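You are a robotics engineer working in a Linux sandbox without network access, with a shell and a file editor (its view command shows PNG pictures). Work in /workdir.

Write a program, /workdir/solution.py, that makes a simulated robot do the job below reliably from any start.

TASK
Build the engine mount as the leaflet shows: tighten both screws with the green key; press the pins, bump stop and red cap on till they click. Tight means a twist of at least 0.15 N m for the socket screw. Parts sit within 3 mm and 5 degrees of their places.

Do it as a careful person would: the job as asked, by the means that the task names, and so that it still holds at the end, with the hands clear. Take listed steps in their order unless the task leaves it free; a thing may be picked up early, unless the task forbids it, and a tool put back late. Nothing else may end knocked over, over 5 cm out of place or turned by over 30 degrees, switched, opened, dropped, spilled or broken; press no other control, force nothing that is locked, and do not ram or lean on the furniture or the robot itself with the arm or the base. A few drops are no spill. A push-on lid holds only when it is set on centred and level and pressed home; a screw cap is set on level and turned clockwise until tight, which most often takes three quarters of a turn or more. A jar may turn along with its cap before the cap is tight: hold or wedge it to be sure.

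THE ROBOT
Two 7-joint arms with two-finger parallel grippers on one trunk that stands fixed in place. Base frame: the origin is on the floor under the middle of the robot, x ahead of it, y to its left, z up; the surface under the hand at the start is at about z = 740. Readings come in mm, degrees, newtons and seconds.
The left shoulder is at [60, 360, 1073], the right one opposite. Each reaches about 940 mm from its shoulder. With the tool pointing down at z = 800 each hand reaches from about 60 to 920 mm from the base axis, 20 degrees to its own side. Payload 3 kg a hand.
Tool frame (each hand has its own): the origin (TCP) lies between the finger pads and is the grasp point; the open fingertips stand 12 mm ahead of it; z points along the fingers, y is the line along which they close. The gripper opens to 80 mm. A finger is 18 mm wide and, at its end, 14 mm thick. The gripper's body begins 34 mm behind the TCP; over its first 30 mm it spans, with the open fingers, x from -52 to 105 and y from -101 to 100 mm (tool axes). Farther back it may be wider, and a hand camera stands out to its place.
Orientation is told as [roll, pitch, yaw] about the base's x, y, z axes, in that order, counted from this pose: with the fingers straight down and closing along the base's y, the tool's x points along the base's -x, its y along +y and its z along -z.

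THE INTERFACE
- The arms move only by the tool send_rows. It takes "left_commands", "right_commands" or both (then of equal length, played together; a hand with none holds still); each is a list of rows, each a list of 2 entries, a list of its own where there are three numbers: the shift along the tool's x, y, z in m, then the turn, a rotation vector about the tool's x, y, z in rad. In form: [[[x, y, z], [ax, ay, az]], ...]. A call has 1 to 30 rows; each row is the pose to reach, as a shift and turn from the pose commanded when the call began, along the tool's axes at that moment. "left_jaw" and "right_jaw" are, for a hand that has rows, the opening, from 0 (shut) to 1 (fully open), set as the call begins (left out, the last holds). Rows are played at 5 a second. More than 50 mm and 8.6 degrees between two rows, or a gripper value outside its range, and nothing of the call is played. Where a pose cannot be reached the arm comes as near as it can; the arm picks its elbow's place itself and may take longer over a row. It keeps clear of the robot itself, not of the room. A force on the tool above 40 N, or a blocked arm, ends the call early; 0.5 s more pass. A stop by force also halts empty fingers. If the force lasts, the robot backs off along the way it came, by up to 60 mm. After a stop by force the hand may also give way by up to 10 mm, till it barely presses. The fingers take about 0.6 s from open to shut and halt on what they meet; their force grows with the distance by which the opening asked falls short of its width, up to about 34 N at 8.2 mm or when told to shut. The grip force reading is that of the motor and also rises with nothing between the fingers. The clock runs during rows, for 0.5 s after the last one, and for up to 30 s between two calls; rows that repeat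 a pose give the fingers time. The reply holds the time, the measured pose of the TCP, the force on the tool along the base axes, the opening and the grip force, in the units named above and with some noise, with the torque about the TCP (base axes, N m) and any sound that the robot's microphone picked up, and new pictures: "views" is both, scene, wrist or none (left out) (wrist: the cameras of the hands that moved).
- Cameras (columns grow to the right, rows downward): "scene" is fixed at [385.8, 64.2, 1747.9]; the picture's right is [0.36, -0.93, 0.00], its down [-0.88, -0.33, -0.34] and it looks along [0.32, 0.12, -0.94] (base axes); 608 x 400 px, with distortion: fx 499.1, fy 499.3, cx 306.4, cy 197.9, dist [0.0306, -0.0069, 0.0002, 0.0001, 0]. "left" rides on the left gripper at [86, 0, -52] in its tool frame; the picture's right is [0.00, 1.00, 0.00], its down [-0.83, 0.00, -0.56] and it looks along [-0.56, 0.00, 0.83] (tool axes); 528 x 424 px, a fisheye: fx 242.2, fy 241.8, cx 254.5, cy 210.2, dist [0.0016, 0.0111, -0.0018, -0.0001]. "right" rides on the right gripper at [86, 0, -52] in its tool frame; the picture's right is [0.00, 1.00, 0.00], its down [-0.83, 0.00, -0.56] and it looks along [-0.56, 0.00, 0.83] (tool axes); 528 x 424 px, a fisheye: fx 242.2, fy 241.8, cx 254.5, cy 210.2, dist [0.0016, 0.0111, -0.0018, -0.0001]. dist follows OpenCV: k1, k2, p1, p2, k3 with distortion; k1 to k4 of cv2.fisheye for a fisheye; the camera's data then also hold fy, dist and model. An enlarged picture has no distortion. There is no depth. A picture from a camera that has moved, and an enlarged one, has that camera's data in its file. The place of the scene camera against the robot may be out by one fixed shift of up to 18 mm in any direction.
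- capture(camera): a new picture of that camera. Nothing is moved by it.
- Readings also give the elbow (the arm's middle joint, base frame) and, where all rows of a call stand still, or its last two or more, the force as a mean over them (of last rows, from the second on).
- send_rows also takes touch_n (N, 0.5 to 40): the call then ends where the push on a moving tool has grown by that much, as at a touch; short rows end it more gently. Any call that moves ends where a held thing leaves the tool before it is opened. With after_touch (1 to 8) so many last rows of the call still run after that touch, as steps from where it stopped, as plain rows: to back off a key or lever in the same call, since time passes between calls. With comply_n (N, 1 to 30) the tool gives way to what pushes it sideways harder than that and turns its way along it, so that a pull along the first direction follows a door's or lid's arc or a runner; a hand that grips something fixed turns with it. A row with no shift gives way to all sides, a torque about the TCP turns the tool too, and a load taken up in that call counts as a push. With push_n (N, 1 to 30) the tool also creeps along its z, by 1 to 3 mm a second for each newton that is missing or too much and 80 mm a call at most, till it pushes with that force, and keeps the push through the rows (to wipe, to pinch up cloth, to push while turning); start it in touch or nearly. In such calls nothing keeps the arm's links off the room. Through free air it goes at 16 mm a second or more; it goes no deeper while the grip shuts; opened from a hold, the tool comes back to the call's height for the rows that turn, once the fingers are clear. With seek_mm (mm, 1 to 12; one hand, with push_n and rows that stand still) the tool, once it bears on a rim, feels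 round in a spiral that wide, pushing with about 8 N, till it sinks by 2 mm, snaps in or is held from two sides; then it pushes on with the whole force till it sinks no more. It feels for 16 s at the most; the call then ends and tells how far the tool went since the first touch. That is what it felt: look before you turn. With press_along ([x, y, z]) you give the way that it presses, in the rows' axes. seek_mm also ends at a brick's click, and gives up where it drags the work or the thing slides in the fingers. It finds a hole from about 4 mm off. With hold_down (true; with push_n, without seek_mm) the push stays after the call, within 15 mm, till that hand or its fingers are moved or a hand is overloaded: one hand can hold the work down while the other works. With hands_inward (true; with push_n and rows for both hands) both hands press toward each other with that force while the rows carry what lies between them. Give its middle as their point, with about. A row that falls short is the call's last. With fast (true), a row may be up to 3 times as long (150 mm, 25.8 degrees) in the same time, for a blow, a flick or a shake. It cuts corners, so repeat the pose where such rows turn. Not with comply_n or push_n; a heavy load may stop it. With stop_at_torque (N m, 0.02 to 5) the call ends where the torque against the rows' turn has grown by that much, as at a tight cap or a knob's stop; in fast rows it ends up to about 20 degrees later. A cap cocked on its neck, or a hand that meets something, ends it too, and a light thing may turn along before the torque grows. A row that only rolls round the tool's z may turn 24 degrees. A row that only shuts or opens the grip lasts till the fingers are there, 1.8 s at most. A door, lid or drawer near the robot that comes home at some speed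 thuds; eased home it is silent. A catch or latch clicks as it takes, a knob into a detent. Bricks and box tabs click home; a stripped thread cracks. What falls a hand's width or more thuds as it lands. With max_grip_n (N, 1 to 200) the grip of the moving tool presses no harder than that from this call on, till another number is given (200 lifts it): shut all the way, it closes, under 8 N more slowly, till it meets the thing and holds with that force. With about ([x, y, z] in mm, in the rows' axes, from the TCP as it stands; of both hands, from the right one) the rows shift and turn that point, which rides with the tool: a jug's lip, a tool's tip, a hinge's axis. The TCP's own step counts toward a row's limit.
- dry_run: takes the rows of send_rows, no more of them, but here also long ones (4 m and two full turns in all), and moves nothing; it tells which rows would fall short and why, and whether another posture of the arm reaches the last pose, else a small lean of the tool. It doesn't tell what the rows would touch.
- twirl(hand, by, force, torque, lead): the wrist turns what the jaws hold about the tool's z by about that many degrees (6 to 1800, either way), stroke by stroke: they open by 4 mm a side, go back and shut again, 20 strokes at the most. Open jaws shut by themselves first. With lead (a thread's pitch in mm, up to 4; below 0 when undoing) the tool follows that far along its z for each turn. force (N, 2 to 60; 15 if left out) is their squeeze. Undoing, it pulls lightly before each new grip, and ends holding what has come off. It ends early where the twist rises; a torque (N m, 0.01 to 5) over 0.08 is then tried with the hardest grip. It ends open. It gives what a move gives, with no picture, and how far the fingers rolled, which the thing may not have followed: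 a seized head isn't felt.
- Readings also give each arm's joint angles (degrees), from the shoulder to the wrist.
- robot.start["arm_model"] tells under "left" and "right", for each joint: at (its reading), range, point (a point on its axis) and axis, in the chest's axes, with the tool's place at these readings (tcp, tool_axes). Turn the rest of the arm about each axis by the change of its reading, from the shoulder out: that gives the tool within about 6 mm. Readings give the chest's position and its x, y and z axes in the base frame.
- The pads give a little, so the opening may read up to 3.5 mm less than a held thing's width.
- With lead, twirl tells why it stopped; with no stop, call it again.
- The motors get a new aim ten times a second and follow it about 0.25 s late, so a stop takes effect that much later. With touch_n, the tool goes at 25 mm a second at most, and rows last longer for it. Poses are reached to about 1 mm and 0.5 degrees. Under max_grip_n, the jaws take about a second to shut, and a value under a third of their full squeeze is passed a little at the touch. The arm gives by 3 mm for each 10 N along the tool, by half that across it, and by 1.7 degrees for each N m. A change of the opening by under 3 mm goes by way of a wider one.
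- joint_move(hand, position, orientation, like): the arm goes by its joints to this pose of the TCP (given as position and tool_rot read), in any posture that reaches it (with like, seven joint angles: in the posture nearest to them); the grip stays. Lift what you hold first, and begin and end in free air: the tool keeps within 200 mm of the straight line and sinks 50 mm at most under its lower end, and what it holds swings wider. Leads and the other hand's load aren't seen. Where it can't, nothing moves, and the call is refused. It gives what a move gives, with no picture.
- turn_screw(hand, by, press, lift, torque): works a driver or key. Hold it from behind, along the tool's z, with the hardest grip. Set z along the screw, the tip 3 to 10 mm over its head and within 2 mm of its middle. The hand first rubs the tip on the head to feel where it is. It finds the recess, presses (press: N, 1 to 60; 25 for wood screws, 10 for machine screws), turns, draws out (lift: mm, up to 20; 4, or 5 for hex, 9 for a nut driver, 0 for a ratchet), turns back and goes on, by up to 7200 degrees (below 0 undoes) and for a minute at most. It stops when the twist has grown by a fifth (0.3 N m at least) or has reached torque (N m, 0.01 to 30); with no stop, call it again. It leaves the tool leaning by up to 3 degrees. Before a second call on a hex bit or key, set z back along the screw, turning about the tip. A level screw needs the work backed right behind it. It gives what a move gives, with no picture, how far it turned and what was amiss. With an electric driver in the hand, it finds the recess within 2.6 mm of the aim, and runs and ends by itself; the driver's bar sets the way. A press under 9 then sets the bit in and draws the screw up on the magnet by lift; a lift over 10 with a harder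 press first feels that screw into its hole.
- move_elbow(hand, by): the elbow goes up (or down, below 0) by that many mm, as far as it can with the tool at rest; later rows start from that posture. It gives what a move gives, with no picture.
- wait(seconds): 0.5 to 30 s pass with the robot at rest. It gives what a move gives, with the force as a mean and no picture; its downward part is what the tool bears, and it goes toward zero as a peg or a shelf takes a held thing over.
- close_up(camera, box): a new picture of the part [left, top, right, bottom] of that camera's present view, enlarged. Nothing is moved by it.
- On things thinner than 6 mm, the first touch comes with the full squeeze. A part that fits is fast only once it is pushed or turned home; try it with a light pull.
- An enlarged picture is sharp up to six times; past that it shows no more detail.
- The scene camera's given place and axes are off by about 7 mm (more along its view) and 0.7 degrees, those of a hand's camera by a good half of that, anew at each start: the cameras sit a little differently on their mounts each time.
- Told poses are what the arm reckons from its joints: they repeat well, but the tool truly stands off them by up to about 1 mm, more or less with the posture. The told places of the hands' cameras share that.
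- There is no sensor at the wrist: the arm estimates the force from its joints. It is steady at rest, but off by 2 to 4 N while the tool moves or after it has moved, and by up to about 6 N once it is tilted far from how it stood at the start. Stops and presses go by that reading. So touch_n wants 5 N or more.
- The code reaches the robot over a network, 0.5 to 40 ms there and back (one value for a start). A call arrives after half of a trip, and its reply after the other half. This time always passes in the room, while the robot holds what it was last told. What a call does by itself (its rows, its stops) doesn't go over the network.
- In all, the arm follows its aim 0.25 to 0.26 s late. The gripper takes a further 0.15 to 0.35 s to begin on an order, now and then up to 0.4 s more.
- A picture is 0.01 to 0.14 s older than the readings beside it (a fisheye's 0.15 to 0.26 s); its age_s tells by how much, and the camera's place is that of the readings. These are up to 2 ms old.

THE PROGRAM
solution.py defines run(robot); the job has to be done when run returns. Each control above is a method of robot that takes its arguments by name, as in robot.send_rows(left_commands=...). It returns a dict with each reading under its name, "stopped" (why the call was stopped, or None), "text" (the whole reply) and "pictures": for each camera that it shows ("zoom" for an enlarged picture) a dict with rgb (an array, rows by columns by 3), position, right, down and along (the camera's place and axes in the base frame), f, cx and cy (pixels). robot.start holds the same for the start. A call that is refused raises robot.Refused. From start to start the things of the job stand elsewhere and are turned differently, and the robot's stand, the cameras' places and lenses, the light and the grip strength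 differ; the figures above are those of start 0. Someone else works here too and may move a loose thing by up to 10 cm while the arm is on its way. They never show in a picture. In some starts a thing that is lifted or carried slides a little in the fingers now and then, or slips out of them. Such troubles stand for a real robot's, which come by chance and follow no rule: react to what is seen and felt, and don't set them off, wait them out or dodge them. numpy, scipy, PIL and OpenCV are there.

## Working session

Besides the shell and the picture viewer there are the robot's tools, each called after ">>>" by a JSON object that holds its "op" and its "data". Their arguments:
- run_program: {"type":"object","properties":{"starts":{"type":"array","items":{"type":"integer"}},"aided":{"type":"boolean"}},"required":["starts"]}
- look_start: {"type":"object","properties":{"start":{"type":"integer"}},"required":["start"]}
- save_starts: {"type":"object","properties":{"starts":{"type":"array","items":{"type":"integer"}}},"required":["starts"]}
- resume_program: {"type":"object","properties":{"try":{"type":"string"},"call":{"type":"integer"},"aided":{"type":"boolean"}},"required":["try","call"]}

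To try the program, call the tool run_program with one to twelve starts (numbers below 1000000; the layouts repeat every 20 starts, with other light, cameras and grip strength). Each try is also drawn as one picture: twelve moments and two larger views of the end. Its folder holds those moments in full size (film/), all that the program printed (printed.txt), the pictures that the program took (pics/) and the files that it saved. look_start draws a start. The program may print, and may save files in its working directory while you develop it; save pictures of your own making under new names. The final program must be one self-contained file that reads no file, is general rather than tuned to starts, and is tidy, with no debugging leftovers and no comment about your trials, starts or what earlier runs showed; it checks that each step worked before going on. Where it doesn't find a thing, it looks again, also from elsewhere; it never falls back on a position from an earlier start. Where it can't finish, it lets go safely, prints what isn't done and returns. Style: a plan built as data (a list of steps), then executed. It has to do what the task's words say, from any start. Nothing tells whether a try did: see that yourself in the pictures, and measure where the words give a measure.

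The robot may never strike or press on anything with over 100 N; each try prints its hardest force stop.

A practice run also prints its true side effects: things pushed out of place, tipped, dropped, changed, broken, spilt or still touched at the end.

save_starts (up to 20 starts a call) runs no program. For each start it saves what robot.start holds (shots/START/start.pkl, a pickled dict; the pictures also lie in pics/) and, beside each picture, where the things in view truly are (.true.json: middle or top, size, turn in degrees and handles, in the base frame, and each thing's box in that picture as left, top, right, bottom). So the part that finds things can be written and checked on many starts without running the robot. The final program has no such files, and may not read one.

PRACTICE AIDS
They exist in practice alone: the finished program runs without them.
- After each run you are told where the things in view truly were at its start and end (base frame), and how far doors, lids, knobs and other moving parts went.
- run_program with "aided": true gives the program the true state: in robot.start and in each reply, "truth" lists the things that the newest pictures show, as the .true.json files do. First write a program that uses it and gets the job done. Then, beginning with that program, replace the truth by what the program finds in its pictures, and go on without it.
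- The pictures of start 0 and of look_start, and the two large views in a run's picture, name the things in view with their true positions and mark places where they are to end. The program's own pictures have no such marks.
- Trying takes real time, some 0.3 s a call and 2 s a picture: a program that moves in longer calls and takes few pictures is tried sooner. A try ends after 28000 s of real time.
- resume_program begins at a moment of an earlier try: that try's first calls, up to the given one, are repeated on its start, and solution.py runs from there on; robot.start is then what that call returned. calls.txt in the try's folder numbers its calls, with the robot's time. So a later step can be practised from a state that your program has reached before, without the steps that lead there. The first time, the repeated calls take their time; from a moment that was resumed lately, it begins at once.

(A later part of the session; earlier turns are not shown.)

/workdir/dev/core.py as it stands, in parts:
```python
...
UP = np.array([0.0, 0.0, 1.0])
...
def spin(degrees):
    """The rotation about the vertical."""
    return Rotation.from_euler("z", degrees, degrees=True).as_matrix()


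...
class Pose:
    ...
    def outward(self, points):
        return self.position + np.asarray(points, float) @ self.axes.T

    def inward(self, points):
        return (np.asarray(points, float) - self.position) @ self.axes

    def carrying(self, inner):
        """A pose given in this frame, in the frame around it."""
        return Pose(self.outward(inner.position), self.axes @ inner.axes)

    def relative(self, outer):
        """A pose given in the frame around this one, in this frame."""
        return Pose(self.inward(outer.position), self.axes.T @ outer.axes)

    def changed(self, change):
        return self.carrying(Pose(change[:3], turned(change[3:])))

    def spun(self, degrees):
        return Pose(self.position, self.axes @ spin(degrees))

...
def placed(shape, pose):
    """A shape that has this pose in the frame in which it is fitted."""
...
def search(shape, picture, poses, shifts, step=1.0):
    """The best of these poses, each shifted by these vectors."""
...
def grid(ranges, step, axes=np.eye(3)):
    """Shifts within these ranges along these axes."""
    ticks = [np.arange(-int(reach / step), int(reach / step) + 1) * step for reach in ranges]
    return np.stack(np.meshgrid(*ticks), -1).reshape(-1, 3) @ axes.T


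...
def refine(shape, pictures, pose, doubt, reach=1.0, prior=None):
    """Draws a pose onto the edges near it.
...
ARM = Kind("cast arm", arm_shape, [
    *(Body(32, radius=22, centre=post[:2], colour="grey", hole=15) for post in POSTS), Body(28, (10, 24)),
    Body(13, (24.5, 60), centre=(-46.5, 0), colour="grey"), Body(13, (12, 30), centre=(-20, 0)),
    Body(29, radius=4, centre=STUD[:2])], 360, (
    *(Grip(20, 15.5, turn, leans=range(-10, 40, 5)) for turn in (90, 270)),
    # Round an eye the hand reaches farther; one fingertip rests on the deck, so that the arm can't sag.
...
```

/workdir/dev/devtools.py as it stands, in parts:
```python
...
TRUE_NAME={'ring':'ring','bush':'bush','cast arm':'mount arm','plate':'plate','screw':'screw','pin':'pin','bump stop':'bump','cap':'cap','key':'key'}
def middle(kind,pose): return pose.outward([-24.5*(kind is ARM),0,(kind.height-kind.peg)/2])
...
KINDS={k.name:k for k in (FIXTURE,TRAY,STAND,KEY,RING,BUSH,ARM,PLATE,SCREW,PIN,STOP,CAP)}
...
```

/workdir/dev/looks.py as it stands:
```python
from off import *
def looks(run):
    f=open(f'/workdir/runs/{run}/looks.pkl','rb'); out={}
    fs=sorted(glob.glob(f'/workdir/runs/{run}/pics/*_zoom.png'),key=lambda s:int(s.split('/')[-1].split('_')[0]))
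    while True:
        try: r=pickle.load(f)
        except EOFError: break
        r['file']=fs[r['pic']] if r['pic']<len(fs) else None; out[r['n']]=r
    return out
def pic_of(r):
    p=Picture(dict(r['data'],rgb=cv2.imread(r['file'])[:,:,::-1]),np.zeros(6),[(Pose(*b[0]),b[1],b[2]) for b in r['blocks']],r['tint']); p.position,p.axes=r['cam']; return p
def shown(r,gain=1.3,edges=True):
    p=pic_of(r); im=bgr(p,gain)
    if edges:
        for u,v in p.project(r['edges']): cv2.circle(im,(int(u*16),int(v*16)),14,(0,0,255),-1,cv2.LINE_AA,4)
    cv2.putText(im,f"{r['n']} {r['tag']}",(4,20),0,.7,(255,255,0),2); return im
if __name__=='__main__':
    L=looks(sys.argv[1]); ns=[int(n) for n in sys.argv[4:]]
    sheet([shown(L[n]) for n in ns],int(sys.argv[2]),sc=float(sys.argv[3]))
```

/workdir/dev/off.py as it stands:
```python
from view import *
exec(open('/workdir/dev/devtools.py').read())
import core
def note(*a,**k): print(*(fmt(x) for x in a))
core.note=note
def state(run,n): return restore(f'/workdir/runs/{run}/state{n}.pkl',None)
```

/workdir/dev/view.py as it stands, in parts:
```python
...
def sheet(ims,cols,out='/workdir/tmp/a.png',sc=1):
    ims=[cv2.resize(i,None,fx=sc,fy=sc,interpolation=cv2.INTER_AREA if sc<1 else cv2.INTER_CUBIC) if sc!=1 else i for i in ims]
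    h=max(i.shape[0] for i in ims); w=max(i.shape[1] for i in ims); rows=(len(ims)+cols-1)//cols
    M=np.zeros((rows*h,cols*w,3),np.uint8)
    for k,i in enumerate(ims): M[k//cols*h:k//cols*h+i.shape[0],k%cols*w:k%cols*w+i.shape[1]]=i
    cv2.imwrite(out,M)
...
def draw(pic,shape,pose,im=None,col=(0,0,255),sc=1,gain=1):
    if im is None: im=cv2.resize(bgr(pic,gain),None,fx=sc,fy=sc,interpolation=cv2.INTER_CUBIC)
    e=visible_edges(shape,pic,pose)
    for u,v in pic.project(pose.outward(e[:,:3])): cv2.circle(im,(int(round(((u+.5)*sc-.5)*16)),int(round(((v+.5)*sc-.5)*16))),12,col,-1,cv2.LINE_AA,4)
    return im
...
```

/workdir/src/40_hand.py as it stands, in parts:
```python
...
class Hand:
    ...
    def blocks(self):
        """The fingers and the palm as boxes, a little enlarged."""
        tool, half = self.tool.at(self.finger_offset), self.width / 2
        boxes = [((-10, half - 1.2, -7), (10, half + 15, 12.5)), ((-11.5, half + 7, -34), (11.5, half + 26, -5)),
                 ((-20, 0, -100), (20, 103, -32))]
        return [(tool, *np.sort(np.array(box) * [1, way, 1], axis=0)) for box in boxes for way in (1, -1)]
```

View /workdir/tmp/a.png

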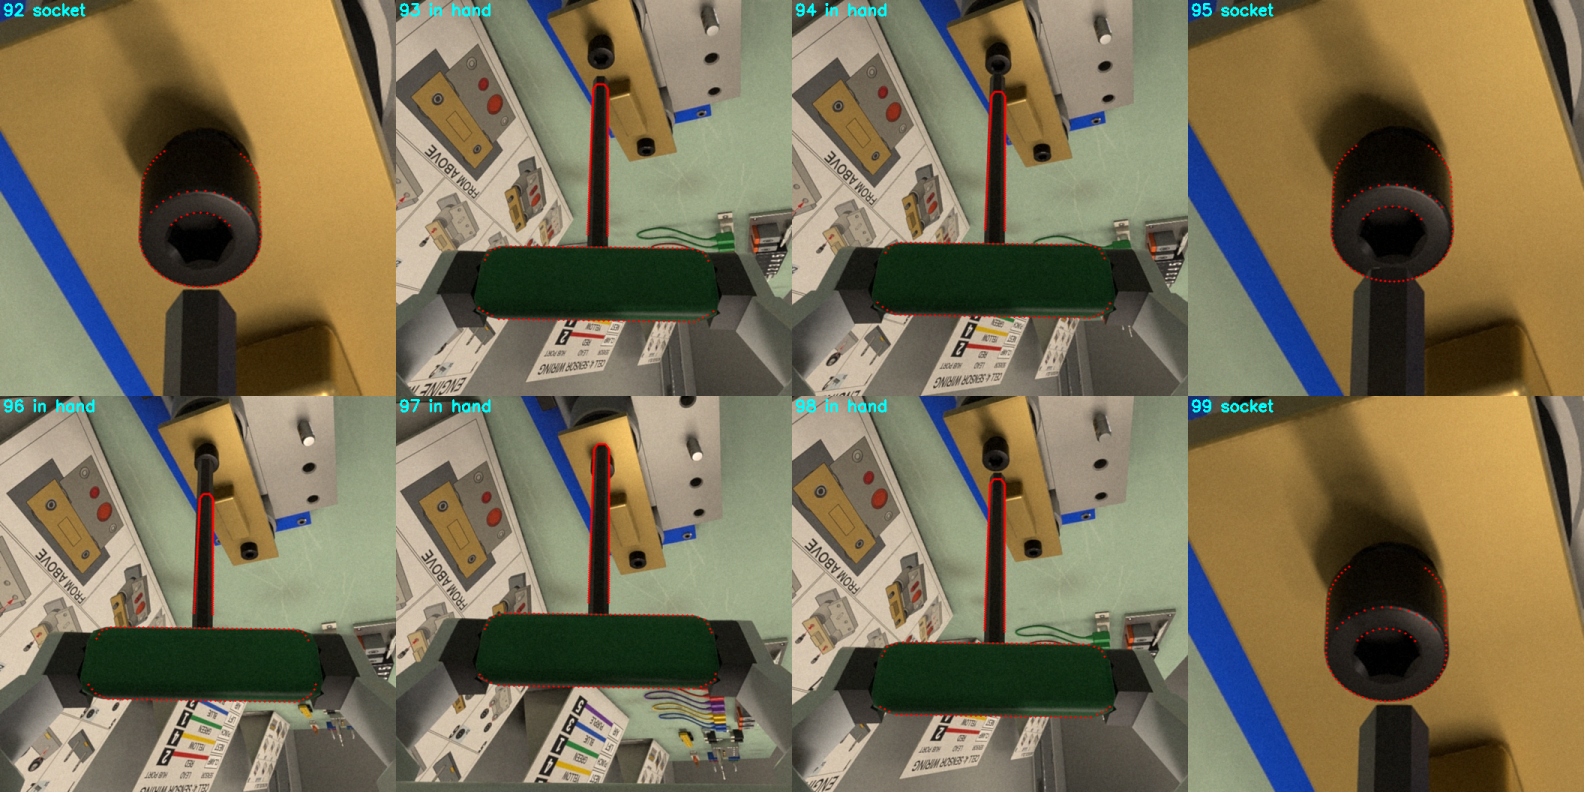

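```bash
cd /workdir/dev; cat > t15.py <<'EOF'
from looks import *
import re
for run in sorted(glob.glob('/workdir/runs/031_start*')):
    run=run.split('/')[-1]; L=looks(run); ref=None
    for n,r in L.items():
        if 'kind' not in r or r['kind']=='key': continue
        k=KINDS[r['kind']]; lp=Pose(*r['tool']).carrying(Pose(*r['held'])); m=middle(k,lp)
        T=[t for t in r['truth'] or [] if TRUE_NAME[k.name] in t['name'] and 'centre' in t]
        if not T: continue
        t=min(T,key=lambda t:np.linalg.norm(t['centre']-m)); d=(t['centre']-m)@spin(r['heading'])
        if r['tag']=='reference': ref=d; rn=n
        if np.linalg.norm(d)>1.7 or (t.get('tilt') or 0)>2: print(run[4:],n,r['tag'],k.name,'lean',round(r['lean']),'grip',r['grip'],'w',r['width'],d,'tilt',t.get('tilt'),'ref',ref)
EOF
python3 t15.py
```

```text
start21 25 reference cast arm lean 20 grip 0 w 22.0 [-1.73 -0.05 -0.14] tilt 0 ref [-1.73 -0.05 -0.14]
start21 26 in hand cast arm lean 20 grip 0 w 22.0 [-2.05 -0.22 -0.36] tilt 0 ref [-1.73 -0.05 -0.14]
start21 41 reference plate lean 20 grip 1 w 13.7 [-2.02  0.41  0.5 ] tilt 0 ref [-2.02  0.41  0.5 ]
start21 42 in hand plate lean 20 grip 1 w 13.7 [-2.18 -0.35 -0.7 ] tilt 0 ref [-2.02  0.41  0.5 ]
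start22 111 reference cap lean 20 grip 0 w 13.9 [-1.65  0.02  1.2 ] tilt 0 ref [-1.65  0.02  1.2 ]
start23 52 in hand screw lean 54 grip 0 w 11.7 [2.32 0.29 3.7 ] tilt 9 ref [-0.39  0.11 -0.  ]
start23 53 in hand screw lean 54 grip 0 w 11.6 [0.9  0.4  4.71] tilt 1 ref [-0.39  0.11 -0.  ]
start25 48 in hand screw lean 45 grip 0 w 10.5 [-1.32 -0.51  0.7 ] tilt 3 ref [-0.84  0.15 -0.3 ]
start25 143 in hand pin lean 15 grip 0 w 11.5 [ 0.02  0.16 -2.6 ] tilt 0 ref [0.17 0.04 0.6 ]
start25 159 in hand cap lean 16 grip 0 w 13.6 [ 2.24 -0.55  1.9 ] tilt 4 ref [-0.92 -1.23  0.5 ]
start26 50 reference screw lean 45 grip 0 w 10.5 [-1.41  1.27 -0.6 ] tilt 2 ref [-1.41  1.27 -0.6 ]
start26 51 in hand screw lean 45 grip 0 w 10.5 [-1.52  0.84 -0.  ] tilt 2 ref [-1.41  1.27 -0.6 ]
start28 30 reference ring lean 30 grip 0 w 37.8 [-1.27  0.93  0.9 ] tilt 0 ref [-1.27  0.93  0.9 ]
start28 49 in hand screw lean 52 grip 0 w 12.0 [1.6  1.03 3.06] tilt 7 ref [-0.3   0.28 -0.2 ]
start29 5 in hand ring lean 20 grip 0 w 38.1 [-0.88  0.85  1.21] tilt 0 ref [-0.26  0.59  1.  ]
start29 14 reference bush lean 25 grip 0 w 28.0 [ 0.21  2.25 -0.  ] tilt 0 ref [ 0.21  2.25 -0.  ]
start29 15 in hand bush lean 25 grip 0 w 28.0 [ 0.64  2.08 -0.4 ] tilt 0 ref [ 0.21  2.25 -0.  ]
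start29 31 in hand ring lean 20 grip 0 w 38.8 [-0.09  1.89 -0.2 ] tilt 0 ref [ 0.24  1.04 -0.2 ]
start29 49 in hand screw lean 54 grip 0 w 10.9 [1.26 0.47 2.6 ] tilt 8 ref [-1.4  -0.04 -0.41]
start29 122 in hand cap lean 33 grip 0 w 14.1 [0.99 0.9  3.19] tilt 2 ref [-0.43  0.55  0.5 ]
start37 49 in hand plate lean 20 grip 2 w 39.8 [-0.76  0.38 -2.6 ] tilt 1 ref [-1.11  0.4   0.2 ]
start37 56 in hand screw lean 52 grip 0 w 12.0 [ 1.73 -0.14  2.54] tilt 7 ref [ 0.24  0.62 -0.1 ]
start38 51 reference screw lean 45 grip 0 w 10.8 [-1.94  0.62 -0.3 ] tilt 1 ref [-1.94  0.62 -0.3 ]
start38 138 in hand cap lean 13 grip 0 w 13.9 [ 1.51 -0.05  1.62] tilt 2 ref [-0.87  0.18  0.5 ]
start39 47 reference screw lean 45 grip 0 w 10.7 [-2.31 -0.34 -0.3 ] tilt 0 ref [-2.31 -0.34 -0.3 ]
```

```bash
cd /workdir; for r in 28 37 39; do echo "== $r"; grep -n -B5 -A3 "left the tool" runs/031_start$r/log.txt | cut -c1-260; done; grep -l "left the tool" runs/*/log.txt; head -3 runs/031_start28/calls.txt
```

```text
== 28
132-[319] inner [-0.49 -0.37  0.  ] 0.83 #51
133-[323] pick screw <r c190 t30 w13 tip1.8 turn0 0.88> [ 713.89 -335.25  756.  ] [-0.2  -0.21  0.  ] 0.65 0.00 #52
134-[326] gripped | p=[ 713.9 -335.1  772.1] F=[-0.2  0.   1.4] M=[ 0.13 -0.04  0.05] w=11.7 q=[ 0 63  6 62 -8 85 -4] 
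135-[328] reference #53 TRUE [-0.15 -0.1  -0.1 ] tilt 0 vs 0
136-[331] SOUND heard thud
137:[331] STOP stopped in row 9 (right hand): the held thing left the tool; the commanded pose is now the measured one
138-[331] TROUBLE the hand was stopped on its way
139-[352] found cap 1 0.80[ 622.14 -236.48]
140-[358] tray bump stop 0.58[ 761.98 -291.24] 0.11[ 762.04 -378.49] 0.09[ 712.68 -378.48]
== 37
41-[125] choose bush 1.39 1.39 <r c320 t20 w28 tip14 turn0 1.00> <r c360 t20 w28 tip14 turn0 0.99>
42-[129] sight [817.49 -64.68 812.  ] [ 0.51 -0.64  0.  ] 1.00 #12
43-[133] pick bush <r c320 t20 w28 tip14 turn0 1.00> [728.66  45.44 740.  ] [ 0.39 -0.35 -0.  ] 0.84 0.00 #13
44-[136] gripped | p=[729.5  46.5 768.6] F=[-1.3  1.6 -1.1] M=[-0.26 -0.3  -0.07] w=27.5 q=[ 24  68  18  60 -45  55 -83] 
45-[138] reference #14 TRUE [ 0.66  0.34 -0.1 ] tilt 0 vs 0
46:[139] STOP stopped in row 6 (right hand): the held thing left the tool; the commanded pose is now the measured one
47-[139] TROUBLE the hand was stopped on its way up
48-[160] found cast arm 1 0.88[682.16 -79.17]
49-[160] found plate 2 0.74[ 614.2  -234.67] 0.08[824.95 682.73]
== 39
115-[278] inner [ 0.4   0.79 -0.  ] 0.53 #45
116-[283] pick screw <l c10 t45 w13 tip1.8 turn0 0.88> [ 713.95 -139.99  756.  ] [ 0.68 -0.74  0.  ] 0.78 0.00 #46
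117-[286] gripped | p=[ 714.4 -140.2  772.7] F=[0.2 1.2 1. ] M=[ 0.04 -0.19 -0.04] w=10.7 q=[ 33  69  14  62 -79  43 -77] 
118-[288] reference #47 TRUE [-2.31 -0.34 -0.3 ] tilt 0 vs 0
119-[291] SOUND heard thud
120:[291] STOP stopped in row 20 (left hand): the held thing left the tool; the commanded pose is now the measured one
121-[291] TROUBLE the hand was stopped on its way
122-[293] OFF AIM [np.float64(700.0), np.float64(470.0), np.float64(1010.0), 180, 0] [  -5.  -171.4  -50.3] [-16.5   11.78 107.37] | p=[695.  298.6 959.7] F=[-3.4 -0.7 -1.1] M=[ 0.16 -0.35  0.11] w=79.6 q=[ -62   99  103  105  -87   90 -209] left hand out of r
123-[293] TROUBLE the arm doesn't reach that far
runs/031_start28/log.txt
runs/031_start37/log.txt
runs/031_start39/log.txt
1 1.9 s send_rows
2 4.6 s send_rows
3 6.0 s wait
```

```bash
cd /workdir; sed -n 328,332p runs/031_start28/calls.txt; echo; sed -n 138,140p runs/031_start37/calls.txt; echo; sed -n 288,293p runs/031_start39/calls.txt; for r in 28 37 39; do ls runs/031_start$r | tr '\n' ' '; echo; done; tail -25 runs/031_start28/printed.txt | cut -c1-250; ls runs/031_start28/film; ls runs/031_start28/pics | tail -5
```

```text
328 609.7 s close_up
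329 611.0 s send_rows
330 612.6 s send_rows
331 614.8 s send_rows
332 615.7 s send_rows

138 292.7 s close_up
139 294.5 s send_rows
140 295.4 s send_rows

288 537.4 s close_up
289 538.7 s send_rows
290 540.3 s send_rows
291 544.6 s send_rows
292 551.3 s send_rows
293 552.8 s send_rows
calls.txt film film.png log.txt looks.pkl pics printed.txt solution.py state1.pkl state10.pkl state11.pkl state2.pkl state3.pkl state4.pkl state5.pkl state6.pkl state7.pkl state8.pkl state9.pkl v001_map.png v054_map.png v055_map.png v056_map.png v057_map.png 
calls.txt film film.png log.txt looks.pkl pics printed.txt solution.py state1.pkl state10.pkl state11.pkl state12.pkl state13.pkl state2.pkl state3.pkl state4.pkl state5.pkl state6.pkl state7.pkl state8.pkl state9.pkl v001_map.png v015_map.png v135_map.png v151_map.png v161_map.png v176_map.png 
calls.txt film film.png log.txt looks.pkl pics printed.txt solution.py state1.pkl state10.pkl state2.pkl state3.pkl state4.pkl state5.pkl state6.pkl state7.pkl state8.pkl state9.pkl v001_map.png 
fit the screw 2: the hand was stopped on its way
fit the screw 2: no screw is in sight
fit the screw 2: no screw is in sight
fit the screw 2: no screw is in sight
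fit the screw 2: no screw is in sight
FAILED 11 fit the screw 2
00_0s.png
01_25s.png
02_49s.png
03_88s.png
04_141s.png
05_193s.png
06_261s.png
07_323s.png
08_405s.png
09_501s.png
10_632s.png
11_781s.png
477_zoom.png
480_zoom.json
480_zoom.png
483_zoom.json
483_zoom.png
```

```bash
cd /workdir/dev; cat > t16.py <<'EOF'
from looks import *
for run in ('031_start28','031_start39'):
    L=looks(run)
    for n,r in list(L.items())[-3:]:
        print(run,n,r['tag'],r['call'],[t for t in r['truth'] if 'screw' in t['name']])
fs=sorted(glob.glob('/workdir/runs/031_start28/pics/*_zoom.png'),key=lambda s:int(s.split('/')[-1].split('_')[0]))
print(fs[-12:])
ims=[cv2.imread(f) for f in fs[-2:]]+[cv2.imread(sorted(glob.glob('/workdir/runs/031_start39/film/*'))[-1])]
sheet(ims,3)
EOF
python3 t16.py
```

```text
031_start28 51 inner 319 [{'name': 'socket screw', 'centre': [818.0, -65.0, 822.0], 'size': [13.0, 13.0, 20.0], 'yaw': -28.0, 'tilt': 0, 'foot_top_z': [812.0, 832.0]}, {'name': 'socket screw', 'centre': [714.0, -335.0, 754.0], 'size': [13.0, 13.0, 20.0], 'yaw': -90.0, 'tilt': 0, 'foot_top_z': [744.0, 764.0]}]
031_start28 52 pick 323 [{'name': 'socket screw', 'centre': [818.0, -65.0, 822.0], 'size': [13.0, 13.0, 20.0], 'yaw': -28.0, 'tilt': 0, 'foot_top_z': [812.0, 832.0]}, {'name': 'socket screw', 'centre': [714.0, -335.0, 754.0], 'size': [13.0, 13.0, 20.0], 'yaw': -90.0, 'tilt': 0, 'foot_top_z': [744.0, 764.0]}]
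031_start28 53 reference 328 [{'name': 'socket screw', 'centre': [818.0, -65.0, 822.0], 'size': [13.0, 13.0, 20.0], 'yaw': -28.0, 'tilt': 0, 'foot_top_z': [812.0, 832.0]}, {'name': 'socket screw', 'centre': [714.0, -335.0, 754.0], 'size': [13.0, 13.0, 20.0], 'yaw': -90.0, 'tilt': 0, 'foot_top_z': [744.0, 764.0]}]
031_start39 45 inner 278 [{'name': 'socket screw', 'centre': [714.0, -141.0, 754.0], 'size': [13.0, 13.0, 20.0], 'yaw': -90.0, 'tilt': 0, 'foot_top_z': [744.0, 764.0]}, {'name': 'socket screw', 'centre': [714.0, -185.0, 754.0], 'size': [13.0, 13.0, 20.0], 'yaw': -90.0, 'tilt': 0, 'foot_top_z': [744.0, 764.0]}]
031_start39 46 pick 283 [{'name': 'socket screw', 'centre': [714.0, -141.0, 754.0], 'size': [13.0, 13.0, 20.0], 'yaw': -90.0, 'tilt': 0, 'foot_top_z': [744.0, 764.0]}, {'name': 'socket screw', 'centre': [714.0, -185.0, 754.0], 'size': [13.0, 13.0, 20.0], 'yaw': -90.0, 'tilt': 0, 'foot_top_z': [744.0, 764.0]}]
031_start39 47 reference 288 [{'name': 'socket screw', 'centre': [712.0, -141.0, 754.0], 'size': [13.0, 13.0, 20.0], 'yaw': -78.0, 'tilt': 0, 'foot_top_z': [744.0, 764.0]}, {'name': 'socket screw', 'centre': [714.0, -185.0, 754.0], 'size': [13.0, 13.0, 20.0], 'yaw': -90.0, 'tilt': 0, 'foot_top_z': [744.0, 764.0]}]
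['/workdir/runs/031_start28/pics/446_zoom.png', '/workdir/runs/031_start28/pics/449_zoom.png', '/workdir/runs/031_start28/pics/452_zoom.png', '/workdir/runs/031_start28/pics/455_zoom.png', '/workdir/runs/031_start28/pics/461_zoom.png', '/workdir/runs/031_start28/pics/464_zoom.png', '/workdir/runs/031_start28/pics/467_zoom.png', '/workdir/runs/031_start28/pics/471_zoom.png', '/workdir/runs/031_start28/pics/474_zoom.png', '/workdir/runs/031_start28/pics/477_zoom.png', '/workdir/runs/031_start28/pics/480_zoom.png', '/workdir/runs/031_start28/pics/483_zoom.png']
```

View /workdir/tmp/a.png

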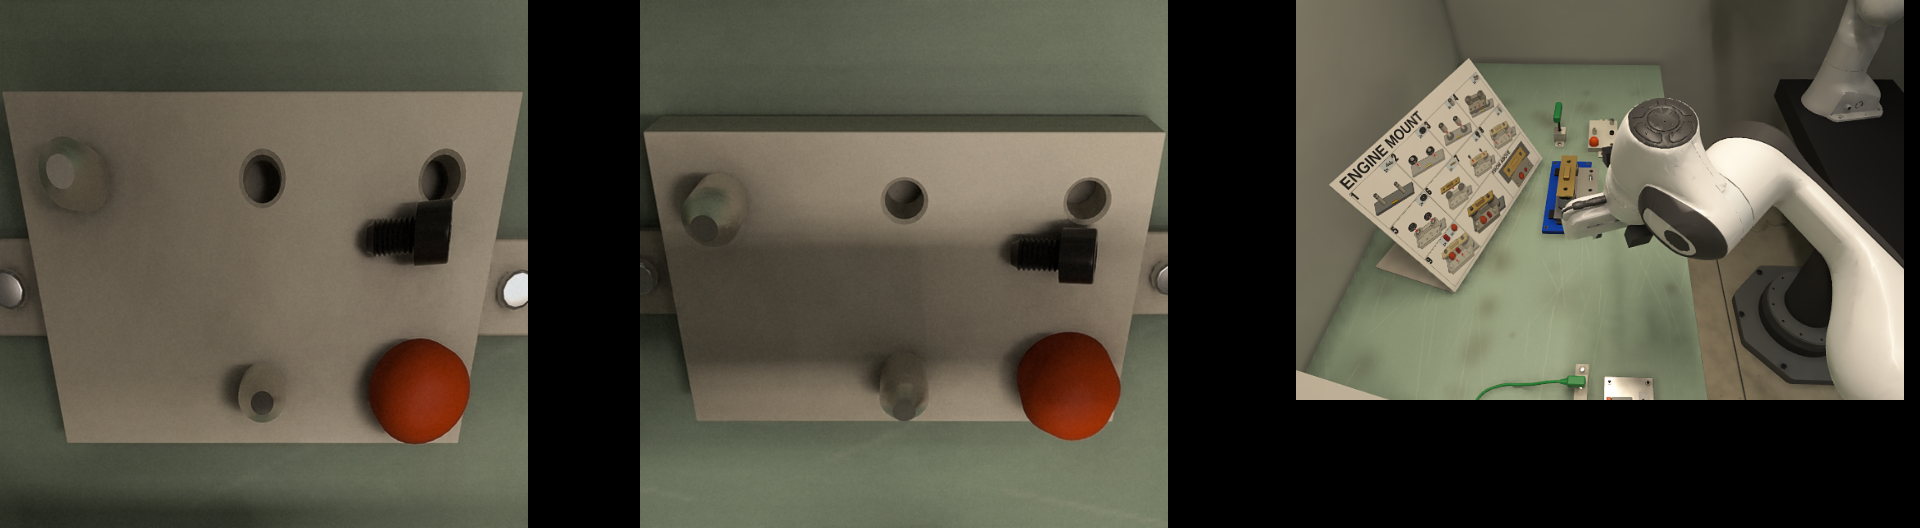

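```bash
cd /workdir/dev; cat > t17.py <<'EOF'
from looks import *
def setup(r,held):
    k=KINDS[r['kind']]; g=k.grips[r['grip']]; tool=Pose(*r['tool']); lp=tool.carrying(held)
    pivot=Pose(lp.outward([*g.place,(g.tip+k.height)/2]),spin(r['heading'])); inner=pivot.relative(lp)
    return k,g,tool,pivot,inner,placed(k.shape,inner)
def true(r,k,pose):
    m=middle(k,pose); T=[t for t in r['truth'] or [] if TRUE_NAME[k.name] in t['name'] and 'centre' in t]
    if not T: return np.full(3,np.nan)
    t=min(T,key=lambda t:np.linalg.norm(t['centre']-m)); return (t['centre']-m)@spin(r['heading'])
def level(k,shape,p,pivot,reach):
    turns=np.arange(-3,3.1,.75) if k is ARM else (0,)
    pose=search(shape,p,[pivot.spun(t) for t in turns],grid([reach,1.2,0],.4,pivot.axes),.6)
    loosely=np.array([.5,3,1])*(k.period>0)
    return refine(shape,[p],pose,[2,1,0,*loosely],.8,pivot)
rows=[]
for run in sorted(glob.glob('/workdir/runs/031_start*')):
    run=run.split('/')[-1]; L=looks(run); held=None
    for n,r in L.items():
        if 'kind' not in r or r['kind']=='key': continue
        p=pic_of(r)
        if r['tag']=='reference':
            k,g,tool,pivot,inner,shape=setup(r,Pose(*r['held'])); lp=pivot.carrying(inner)
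            p.blocks.append((lp,np.array([-99,-99,-30.]),np.array([99,99,-.5])))
            pose,rs=level(k,shape,p,pivot,3); held=tool.relative(pose.carrying(inner)); d0=pivot.relative(pose); t0=true(r,k,pose.carrying(inner)); continue
        if held is None: continue
        k,g,tool,pivot,inner,shape=setup(r,held); held=None
        firm,fs=level(k,shape,p,pivot,1.2)
        low=search(shape,p,[pivot],grid([0,.8,5],.4,pivot.axes)-3*UP,.6); loosely=np.array([.5,3,1])*(k.period>0)
        low,ls=refine(shape,[p],low,[0,1,3,*loosely],.8,pivot)
        swings=[Pose(pivot.position,firm.axes).changed(np.array([0,0,0,0,a,0])) for a in range(-32,33,4)]
        free=search(shape,p,swings,grid([7,.8,7],.8,pivot.axes),1.0); free,ss=refine(shape,[p],free,[2,1,2,loosely[0],4,loosely[2]],1.2)
        tf=true(r,k,firm.carrying(inner)); tl=true(r,k,low.carrying(inner))
        rows.append((k.name,r['lean'],*d0.position[:2],*t0,*tf,*tl,rs,fs,ls,ss,pivot.inward(low.position)[2],pivot.inward(firm.position)[0]))
        if abs(rows[-1][-2])>1 or ss>fs+.2 or np.abs(tf).max()>1.4:
            print(run[9:],n,k.name,round(r['lean']),'ref',d0.position[:2],f'{rs:.2f}','| firm',pivot.inward(firm.position)[:2],f'{fs:.2f}',tf,f'| low {rows[-1][-2]:.1f} {ls:.2f}',tl,f'| free {ss:.2f}')
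for name in sorted({r[0] for r in rows}):
    A=np.array([r[1:] for r in rows if r[0]==name]); print(name,len(A),'\n  mean',np.nanmean(A,0),'\n  sd  ',np.nanstd(A,0))
EOF
time python3 t17.py
```

```text
21 5 ring 20 ref [0.05 0.13] 0.38 | firm [-0.56 -0.08] 0.37 [ 0.22 -0.35  0.6 ] | low -0.1 0.34 [-0.34 -0.35  0.74] | free 0.71
21 10 ring 20 ref [-0.39  0.15] 0.43 | firm [ 0.29 -0.01] 0.41 [-0.13 -0.62  0.6 ] | low -1.0 0.59 [ 0.16 -0.72  1.6 ] | free 0.76
21 31 ring 20 ref [-0.23  0.05] 0.38 | firm [-0.15  0.06] 0.28 [ 0.34 -0.58  0.2 ] | low -0.4 0.43 [ 0.19 -0.6   0.57] | free 0.70
21 36 ring 20 ref [0.56 0.15] 0.38 | firm [-0.58  0.06] 0.36 [ 0.14 -0.39  0.3 ] | low -0.3 0.36 [-0.44 -0.44  0.63] | free 0.70
21 42 plate 20 ref [-1.26  0.36] 0.46 | firm [ 0.7  -0.32] 0.54 [-1.66 -0.39 -0.7 ] | low -1.1 0.62 [-0.94 -0.42  0.36] | free 0.75
21 48 screw 40 ref [-0.17 -0.16] 0.60 | firm [-0.05  0.15] 0.59 [-1.43  0.11 -0.  ] | low 0.1 0.60 [-1.48  0.1  -0.13] | free 0.84
21 53 screw 20 ref [0.03 0.14] 0.61 | firm [-0.03 -0.08] 0.56 [ 0.33 -0.51 -0.2 ] | low 0.0 0.60 [ 0.3  -0.51 -0.23] | free 0.78
21 177 bump stop 10 ref [-0.02 -0.02] 0.39 | firm [0.01 0.01] 0.59 [ 0.37 -0.68  0.5 ] | low 0.3 0.63 [ 0.37 -0.84  0.15] | free 0.98
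22 5 ring 20 ref [0.37 0.16] 0.17 | firm [-0.2  -0.23] 0.38 [-0.14 -0.44 -0.31] | low -0.7 0.36 [-0.33 -0.36  0.37] | free 0.70
22 10 ring 20 ref [-0.16  0.07] 0.37 | firm [ 0.08 -0.08] 0.43 [-0.35 -0.38 -0.2 ] | low -0.7 0.48 [-0.27 -0.4   0.5 ] | free 0.75
22 31 ring 20 ref [-0.15 -0.02] 0.37 | firm [ 0.13 -0.01] 0.32 [-0.5   0.08 -0.3 ] | low -0.9 0.45 [-0.37  0.12  0.63] | free 0.66
22 36 ring 20 ref [0.12 0.02] 0.42 | firm [-0.5   0.16] 0.30 [ 0.09 -0.17  0.7 ] | low 1.0 0.21 [-0.41 -0.13 -0.25] | free 0.67
23 5 ring 25 ref [ 0.64 -0.29] 0.30 | firm [-0.78  0.01] 0.19 [-0.99  0.4  -0.11] | low -0.2 0.32 [-1.77  0.32  0.08] | free 0.73
23 34 ring 30 ref [0.5  0.07] 0.36 | firm [ 0.06 -0.1 ] 0.39 [-1.36  0.65 -0.1 ] | low -0.1 0.39 [-1.3   0.65 -0.02] | free 0.71
23 39 ring 40 ref [-0.12 -0.16] 0.63 | firm [0.19 0.24] 0.50 [-1.27  0.13 -0.  ] | low -0.7 0.76 [-1.08  0.16  0.7 ] | free 0.85
23 51 screw 45 ref [ 2.88 -0.94] 0.26 | firm [0.11 0.27] 0.26 [-3.1   0.37  0.2 ] | low -0.5 0.25 [-2.99  0.44  0.67] | free 0.91
25 5 ring 20 ref [0.22 0.02] 0.36 | firm [-0.76  0.05] 0.32 [ 0.62 -0.84 -0.  ] | low -0.0 0.32 [-0.14 -0.77  0.01] | free 0.68
25 36 ring 20 ref [ 0.49 -0.04] 0.38 | firm [-0.32 -0.  ] 0.10 [-0.67 -0.16  0.5 ] | low -0.1 0.35 [-0.99 -0.29  0.57] | free 0.67
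25 48 screw 45 ref [-0.57  0.06] 0.38 | firm [-0.14 -0.01] 0.56 [-0.6  -0.57  0.69] | low 0.5 0.60 [-0.75 -0.53  0.2 ] | free 0.83
25 143 pin 15 ref [0.03 0.09] 0.76 | firm [1.32 0.75] 0.08 [-1.33 -0.68 -2.6 ] | low -3.4 0.63 [-0.01  0.07  0.79] | free 0.43
25 158 cap 20 ref [ 0.38 -0.02] 0.28 | firm [-0.21  0.17] 0.45 [-0.75 -0.53 -0.7 ] | low -0.5 0.42 [-0.96 -0.52 -0.21] | free 0.87
26 5 ring 20 ref [ 0.38 -0.04] 0.35 | firm [-0.73  0.07] 0.32 [0.63 0.82 0.  ] | low -0.0 0.27 [-0.1   0.84  0.02] | free 0.65
26 39 ring 30 ref [-0.2  0. ] 0.59 | firm [0.28 0.04] 0.50 [-0.67  0.64  0.3 ] | low -0.8 0.70 [-0.39  0.62  1.12] | free 0.72
26 45 plate 20 ref [-0.35 -0.21] 0.43 | firm [ 0.06 -0.11] 0.66 [-1.41  0.36  0.19] | low -0.2 0.70 [-1.33  0.21  0.42] | free 0.78
26 51 screw 45 ref [-1.54  0.16] 0.47 | firm [0.2  0.15] 0.52 [-0.19  0.53 -0.  ] | low -0.8 0.60 [0.02 0.57 0.85] | free 0.72
26 56 screw 45 ref [-0.32  0.16] 0.44 | firm [-0.17 -0.19] 0.69 [-0.32  0.93 -0.2 ] | low 0.6 0.61 [-0.48  0.93 -0.75] | free 0.90
26 138 pin 20 ref [ 0.12 -0.09] 0.62 | firm [ 0.03 -0.09] 0.73 [-1.45  0.2  -0.5 ] | low -0.0 0.73 [-1.42  0.2  -0.45] | free 0.81
26 146 bump stop 10 ref [0.53 0.04] 0.88 | firm [ 0.23 -0.05] 0.57 [-1.2  -0.86  0.2 ] | low -0.4 0.98 [-0.97 -0.9   0.57] | free 0.98
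26 150 cap 35 ref [ 0.14 -0.32] 0.51 | firm [-0.02 -0.  ] 0.40 [-0.57  1.16  0.4 ] | low -0.1 0.45 [-0.58  1.02  0.5 ] | free 0.68
27 5 ring 35 ref [ 0.17 -0.08] 0.49 | firm [ 0.13 -0.05] 0.47 [-0.65  0.07  0.1 ] | low -0.9 0.70 [-0.52  0.07  0.97] | free 0.72
27 13 ring 20 ref [-0.18  0.31] 0.36 | firm [-0.13 -0.16] 0.46 [-0.53  0.19 -0.  ] | low -0.6 0.42 [-0.67  0.15  0.56] | free 0.78
27 40 ring 30 ref [ 0.12 -0.2 ] 0.54 | firm [ 0.4 -0.1] 0.44 [-0.9   0.58  0.4 ] | low -0.5 0.59 [-0.51  0.53  0.9 ] | free 0.68
27 48 ring 20 ref [0.31 0.1 ] 0.40 | firm [-0.67  0.04] 0.32 [-0.45 -0.34  0.11] | low -0.2 0.32 [-1.12 -0.37  0.28] | free 0.63
27 65 screw 30 ref [0.25 0.25] 0.55 | firm [-0.13 -0.11] 0.56 [-0.38 -0.45 -0.  ] | low 0.2 0.51 [-0.51 -0.44 -0.19] | free 0.78
27 114 bump stop 10 ref [-0.77  0.13] 0.53 | firm [ 0.35 -0.04] 0.58 [ 0.13 -0.32  0.5 ] | low 0.0 0.56 [ 0.49 -0.38  0.46] | free 0.98
28 5 ring 20 ref [-0.6   0.18] 0.30 | firm [-0.41  0.02] 0.31 [ 0.85 -0.09  1.1 ] | low -0.0 0.35 [ 0.44 -0.08  1.14] | free 0.64
28 10 ring 20 ref [0.46 0.01] 0.31 | firm [0.58 0.19] 0.43 [ 0.    0.18 -0.19] | low -1.4 0.67 [0.58 0.21 1.21] | free 0.76
28 20 bush 40 ref [-0.32  0.14] 0.84 | firm [0.04 0.  ] 0.68 [-0.55  0.36 -0.7 ] | low -0.2 0.70 [-0.52  0.38 -0.54] | free 0.95
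28 36 ring 20 ref [0.24 0.14] 0.23 | firm [-0.91  0.03] 0.32 [-0.32  1.06 -0.1 ] | low 0.0 0.35 [-1.23  0.94 -0.14] | free 0.66
28 48 screw 45 ref [-0.06  0.19] 0.43 | firm [ 0.28 -0.2 ] 0.57 [ 0.46 -0.29  0.3 ] | low -1.0 0.53 [ 0.74 -0.31  1.25] | free 0.86
29 5 ring 20 ref [-0.46  0.24] 0.46 | firm [-0.18 -0.07] 0.37 [-0.23  0.69  1.2 ] | low -0.1 0.43 [-0.42  0.59  1.28] | free 0.62
29 10 ring 20 ref [0.62 0.32] 0.40 | firm [-0.53 -0.08] 0.43 [-0.72 -0.15  0.  ] | low -0.2 0.37 [-1.26 -0.2   0.24] | free 0.77
29 15 bush 25 ref [0.04 0.05] 0.85 | firm [0.06 0.04] 0.79 [ 0.54  1.99 -0.4 ] | low -0.1 0.78 [ 0.6   1.99 -0.3 ] | free 0.83
29 31 ring 20 ref [-0.05  0.01] 0.25 | firm [-0.34  0.19] 0.33 [ 0.3   1.69 -0.2 ] | low -0.3 0.43 [-0.04  1.57  0.09] | free 0.67
29 36 ring 20 ref [0.11 0.15] 0.40 | firm [-0.49  0.22] 0.33 [-0.09  0.01  0.7 ] | low 0.1 0.29 [-0.58 -0.12  0.64] | free 0.67
29 48 screw 45 ref [-0.82  0.28] 0.46 | firm [-0.05 -0.04] 0.61 [-0.45  0.38 -0.11] | low 0.2 0.61 [-0.5   0.38 -0.27] | free 0.88
29 117 bump stop 10 ref [-1.05  0.2 ] 0.35 | firm [ 0.05 -0.12] 0.48 [0.95 0.14 0.6 ] | low 0.4 0.57 [1.   0.08 0.15] | free 0.98
29 121 cap 35 ref [-0.12  0.22] 0.64 | firm [-0.09  0.07] 0.48 [-0.63  0.4   0.  ] | low 0.1 0.42 [-0.72  0.46 -0.1 ] | free 0.72
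34 38 ring 20 ref [0.03 0.1 ] 0.34 | firm [-0.   -0.03] 0.23 [-0.54 -0.87 -0.2 ] | low -0.5 0.39 [-0.54 -0.91  0.25] | free 0.55
37 10 ring 20 ref [0.18 0.14] 0.45 | firm [-0.41 -0.23] 0.56 [0.52 0.57 0.3 ] | low 0.2 0.43 [0.11 0.5  0.1 ] | free 0.78
37 43 ring 20 ref [0.66 0.25] 0.33 | firm [-0.63 -0.06] 0.42 [-0.09  0.61 -0.4 ] | low 0.6 0.36 [-0.72  0.59 -1.02] | free 0.67
37 49 plate 20 ref [-0.79 -0.39] 0.45 | firm [ 0.81 -0.29] 0.62 [-0.97  1.08 -2.6 ] | low -2.1 0.73 [-0.01  0.11 -0.46] | free 0.84
37 55 screw 45 ref [-0.21 -0.37] 0.44 | firm [0.58 0.36] 0.59 [-0.83 -0.21 -0.5 ] | low -2.1 0.47 [-0.25 -0.19  1.56] | free 0.90
37 61 screw 35 ref [0.01 0.25] 0.74 | firm [ 1.06 -0.32] 0.41 [-0.91 -0.03 -1.6 ] | low -2.8 0.46 [0.15 0.02 1.25] | free 0.42
38 5 ring 20 ref [ 0.73 -0.04] 0.43 | firm [-0.66  0.16] 0.35 [-0.26  0.37 -0.01] | low 0.1 0.32 [-0.92  0.38 -0.15] | free 0.67
38 52 screw 45 ref [-1.66  0.19] 0.56 | firm [ 0.13 -0.07] 0.59 [ 0.03  0.02 -0.  ] | low -0.5 0.65 [0.16 0.02 0.48] | free 0.83
38 57 screw 45 ref [0.33 0.27] 0.46 | firm [ 0.41 -0.2 ] 0.66 [-1.58  0.25 -0.2 ] | low -1.3 0.62 [-1.17  0.18  1.08] | free 0.87
38 137 cap 15 ref [-0.05  0.33] 0.68 | firm [-0.33 -0.22] 0.50 [-0.55 -0.54  0.4 ] | low 0.0 0.48 [-0.88 -0.49  0.39] | free 0.92
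39 5 ring 20 ref [-0.02 -0.24] 0.34 | firm [-0.33 -0.16] 0.16 [-0.64 -0.13 -0.1 ] | low -0.1 0.31 [-0.97 -0.45 -0.04] | free 0.59
39 31 ring 20 ref [0.34 0.07] 0.32 | firm [ 0.65 -0.11] 0.33 [-0.76 -0.96  0.5 ] | low -0.6 0.39 [-0.12 -0.99  1.12] | free 0.55
bump stop 7 
  mean [11.43 -0.29  0.05  0.23  0.09  0.36  0.01 -0.33  0.46  0.11 -0.38  0.4   0.64  0.73  0.81  0.98  0.06  0.1 ] 
  sd   [2.26 0.5  0.13 0.46 0.47 0.43 0.69 0.35 0.16 0.63 0.37 0.25 0.21 0.21 0.19 0.   0.29 0.19]
bush 26 
  mean [25.    0.11  0.05 -0.55  0.11  0.02 -0.44  0.17 -0.09 -0.42  0.17 -0.03  0.79  0.76  0.77  0.85 -0.07  0.03] 
  sd   [7.34 0.2  0.12 0.52 0.69 0.1  0.51 0.51 0.31 0.51 0.51 0.37 0.08 0.08 0.07 0.06 0.23 0.14]
cap 9 
  mean [23.89 -0.16  0.08 -0.61  0.04  0.58 -0.22  0.13  0.2  -0.29  0.13  0.29  0.57  0.62  0.58  0.79 -0.09 -0.07] 
  sd   [6.98 0.66 0.21 0.48 0.61 0.22 0.43 0.59 0.38 0.58 0.56 0.38 0.16 0.16 0.18 0.08 0.24 0.2 ]
cast arm 12 
  mean [20.   -0.02  0.06 -0.17  0.08  0.17 -0.33  0.12  0.27 -0.3  -0.01  0.71  0.64  0.65  0.67  0.68 -0.61  0.11] 
  sd   [7.07 0.39 0.2  0.61 0.56 0.15 0.67 0.4  0.34 0.66 0.41 0.3  0.07 0.09 0.09 0.1  0.21 0.2 ]
pin 14 
  mean [17.5   0.17  0.12 -0.27 -0.1   0.54 -0.75 -0.36 -0.26 -0.53 -0.31  0.12  0.67  0.67  0.73  0.78 -0.39  0.22] 
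  sd   [2.5  0.26 0.18 0.37 0.39 0.05 0.38 0.28 0.75 0.39 0.28 0.49 0.11 0.17 0.06 0.11 0.85 0.34]
plate 12 
  mean [20.83 -0.24  0.23 -0.35 -0.07  0.36 -0.59 -0.02 -0.33 -0.39 -0.11  0.23  0.44  0.63  0.67  0.77 -0.55  0.15] 
  sd   [2.76 0.5  0.35 0.23 0.59 0.32 0.66 0.48 0.79 0.53 0.32 0.5  0.05 0.07 0.05 0.05 0.57 0.32]
ring 51 
  mean [26.27  0.05  0.04 -0.46  0.06  0.06 -0.22  0.09  0.21 -0.35  0.07  0.48  0.46  0.44  0.49  0.69 -0.27 -0.14] 
  sd   [8.68 0.34 0.14 0.66 0.46 0.36 0.52 0.54 0.41 0.54 0.53 0.49 0.15 0.16 0.17 0.07 0.45 0.37]
screw 19 
  mean [39.21 -0.12  0.06 -0.45  0.23 -0.13 -0.56  0.04 -0.1  -0.45  0.04  0.25  0.52  0.56  0.55  0.78 -0.35  0.11] 
  sd   [8.15 0.88 0.29 0.79 0.51 0.19 0.79 0.41 0.48 0.78 0.41 0.77 0.12 0.09 0.09 0.13 0.9  0.3 ]
real	0m52.677s
user	0m54.062s
sys	0m1.237s
```

```bash
cd /workdir/dev; cat > t18.py <<'EOF'
from looks import *
ims=[]
for run,n in (('23',51),('23',50),('21',48),('21',53),('37',61),('38',57),('25',158),('38',137),('29',117),('21',5),('25',36),('21',42)):
    r=looks('031_start'+run)[n]; p=pic_of(r); k=KINDS[r['kind']]; tool=Pose(*r['tool']); lp=tool.carrying(Pose(*r['held']))
    pose=search(k.shape,p,[lp],grid([2,2,0],.3),.5); pose,s=refine(k.shape,[p],pose,[2,2,0,0,0,0],.8)
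    g=np.clip(255*(p.rgb[:,:,::-1]/160)**.6,0,255).astype(np.uint8).copy()
    im=draw(p,k.shape,pose,im=g); cv2.putText(im,f"{run}#{n} lean {r['lean']:.0f} {s:.2f}",(4,20),0,.7,(255,255,0),2); ims.append(im)
sheet(ims,4,sc=.9)
EOF
python3 t18.py
```

```text
(no output)
```

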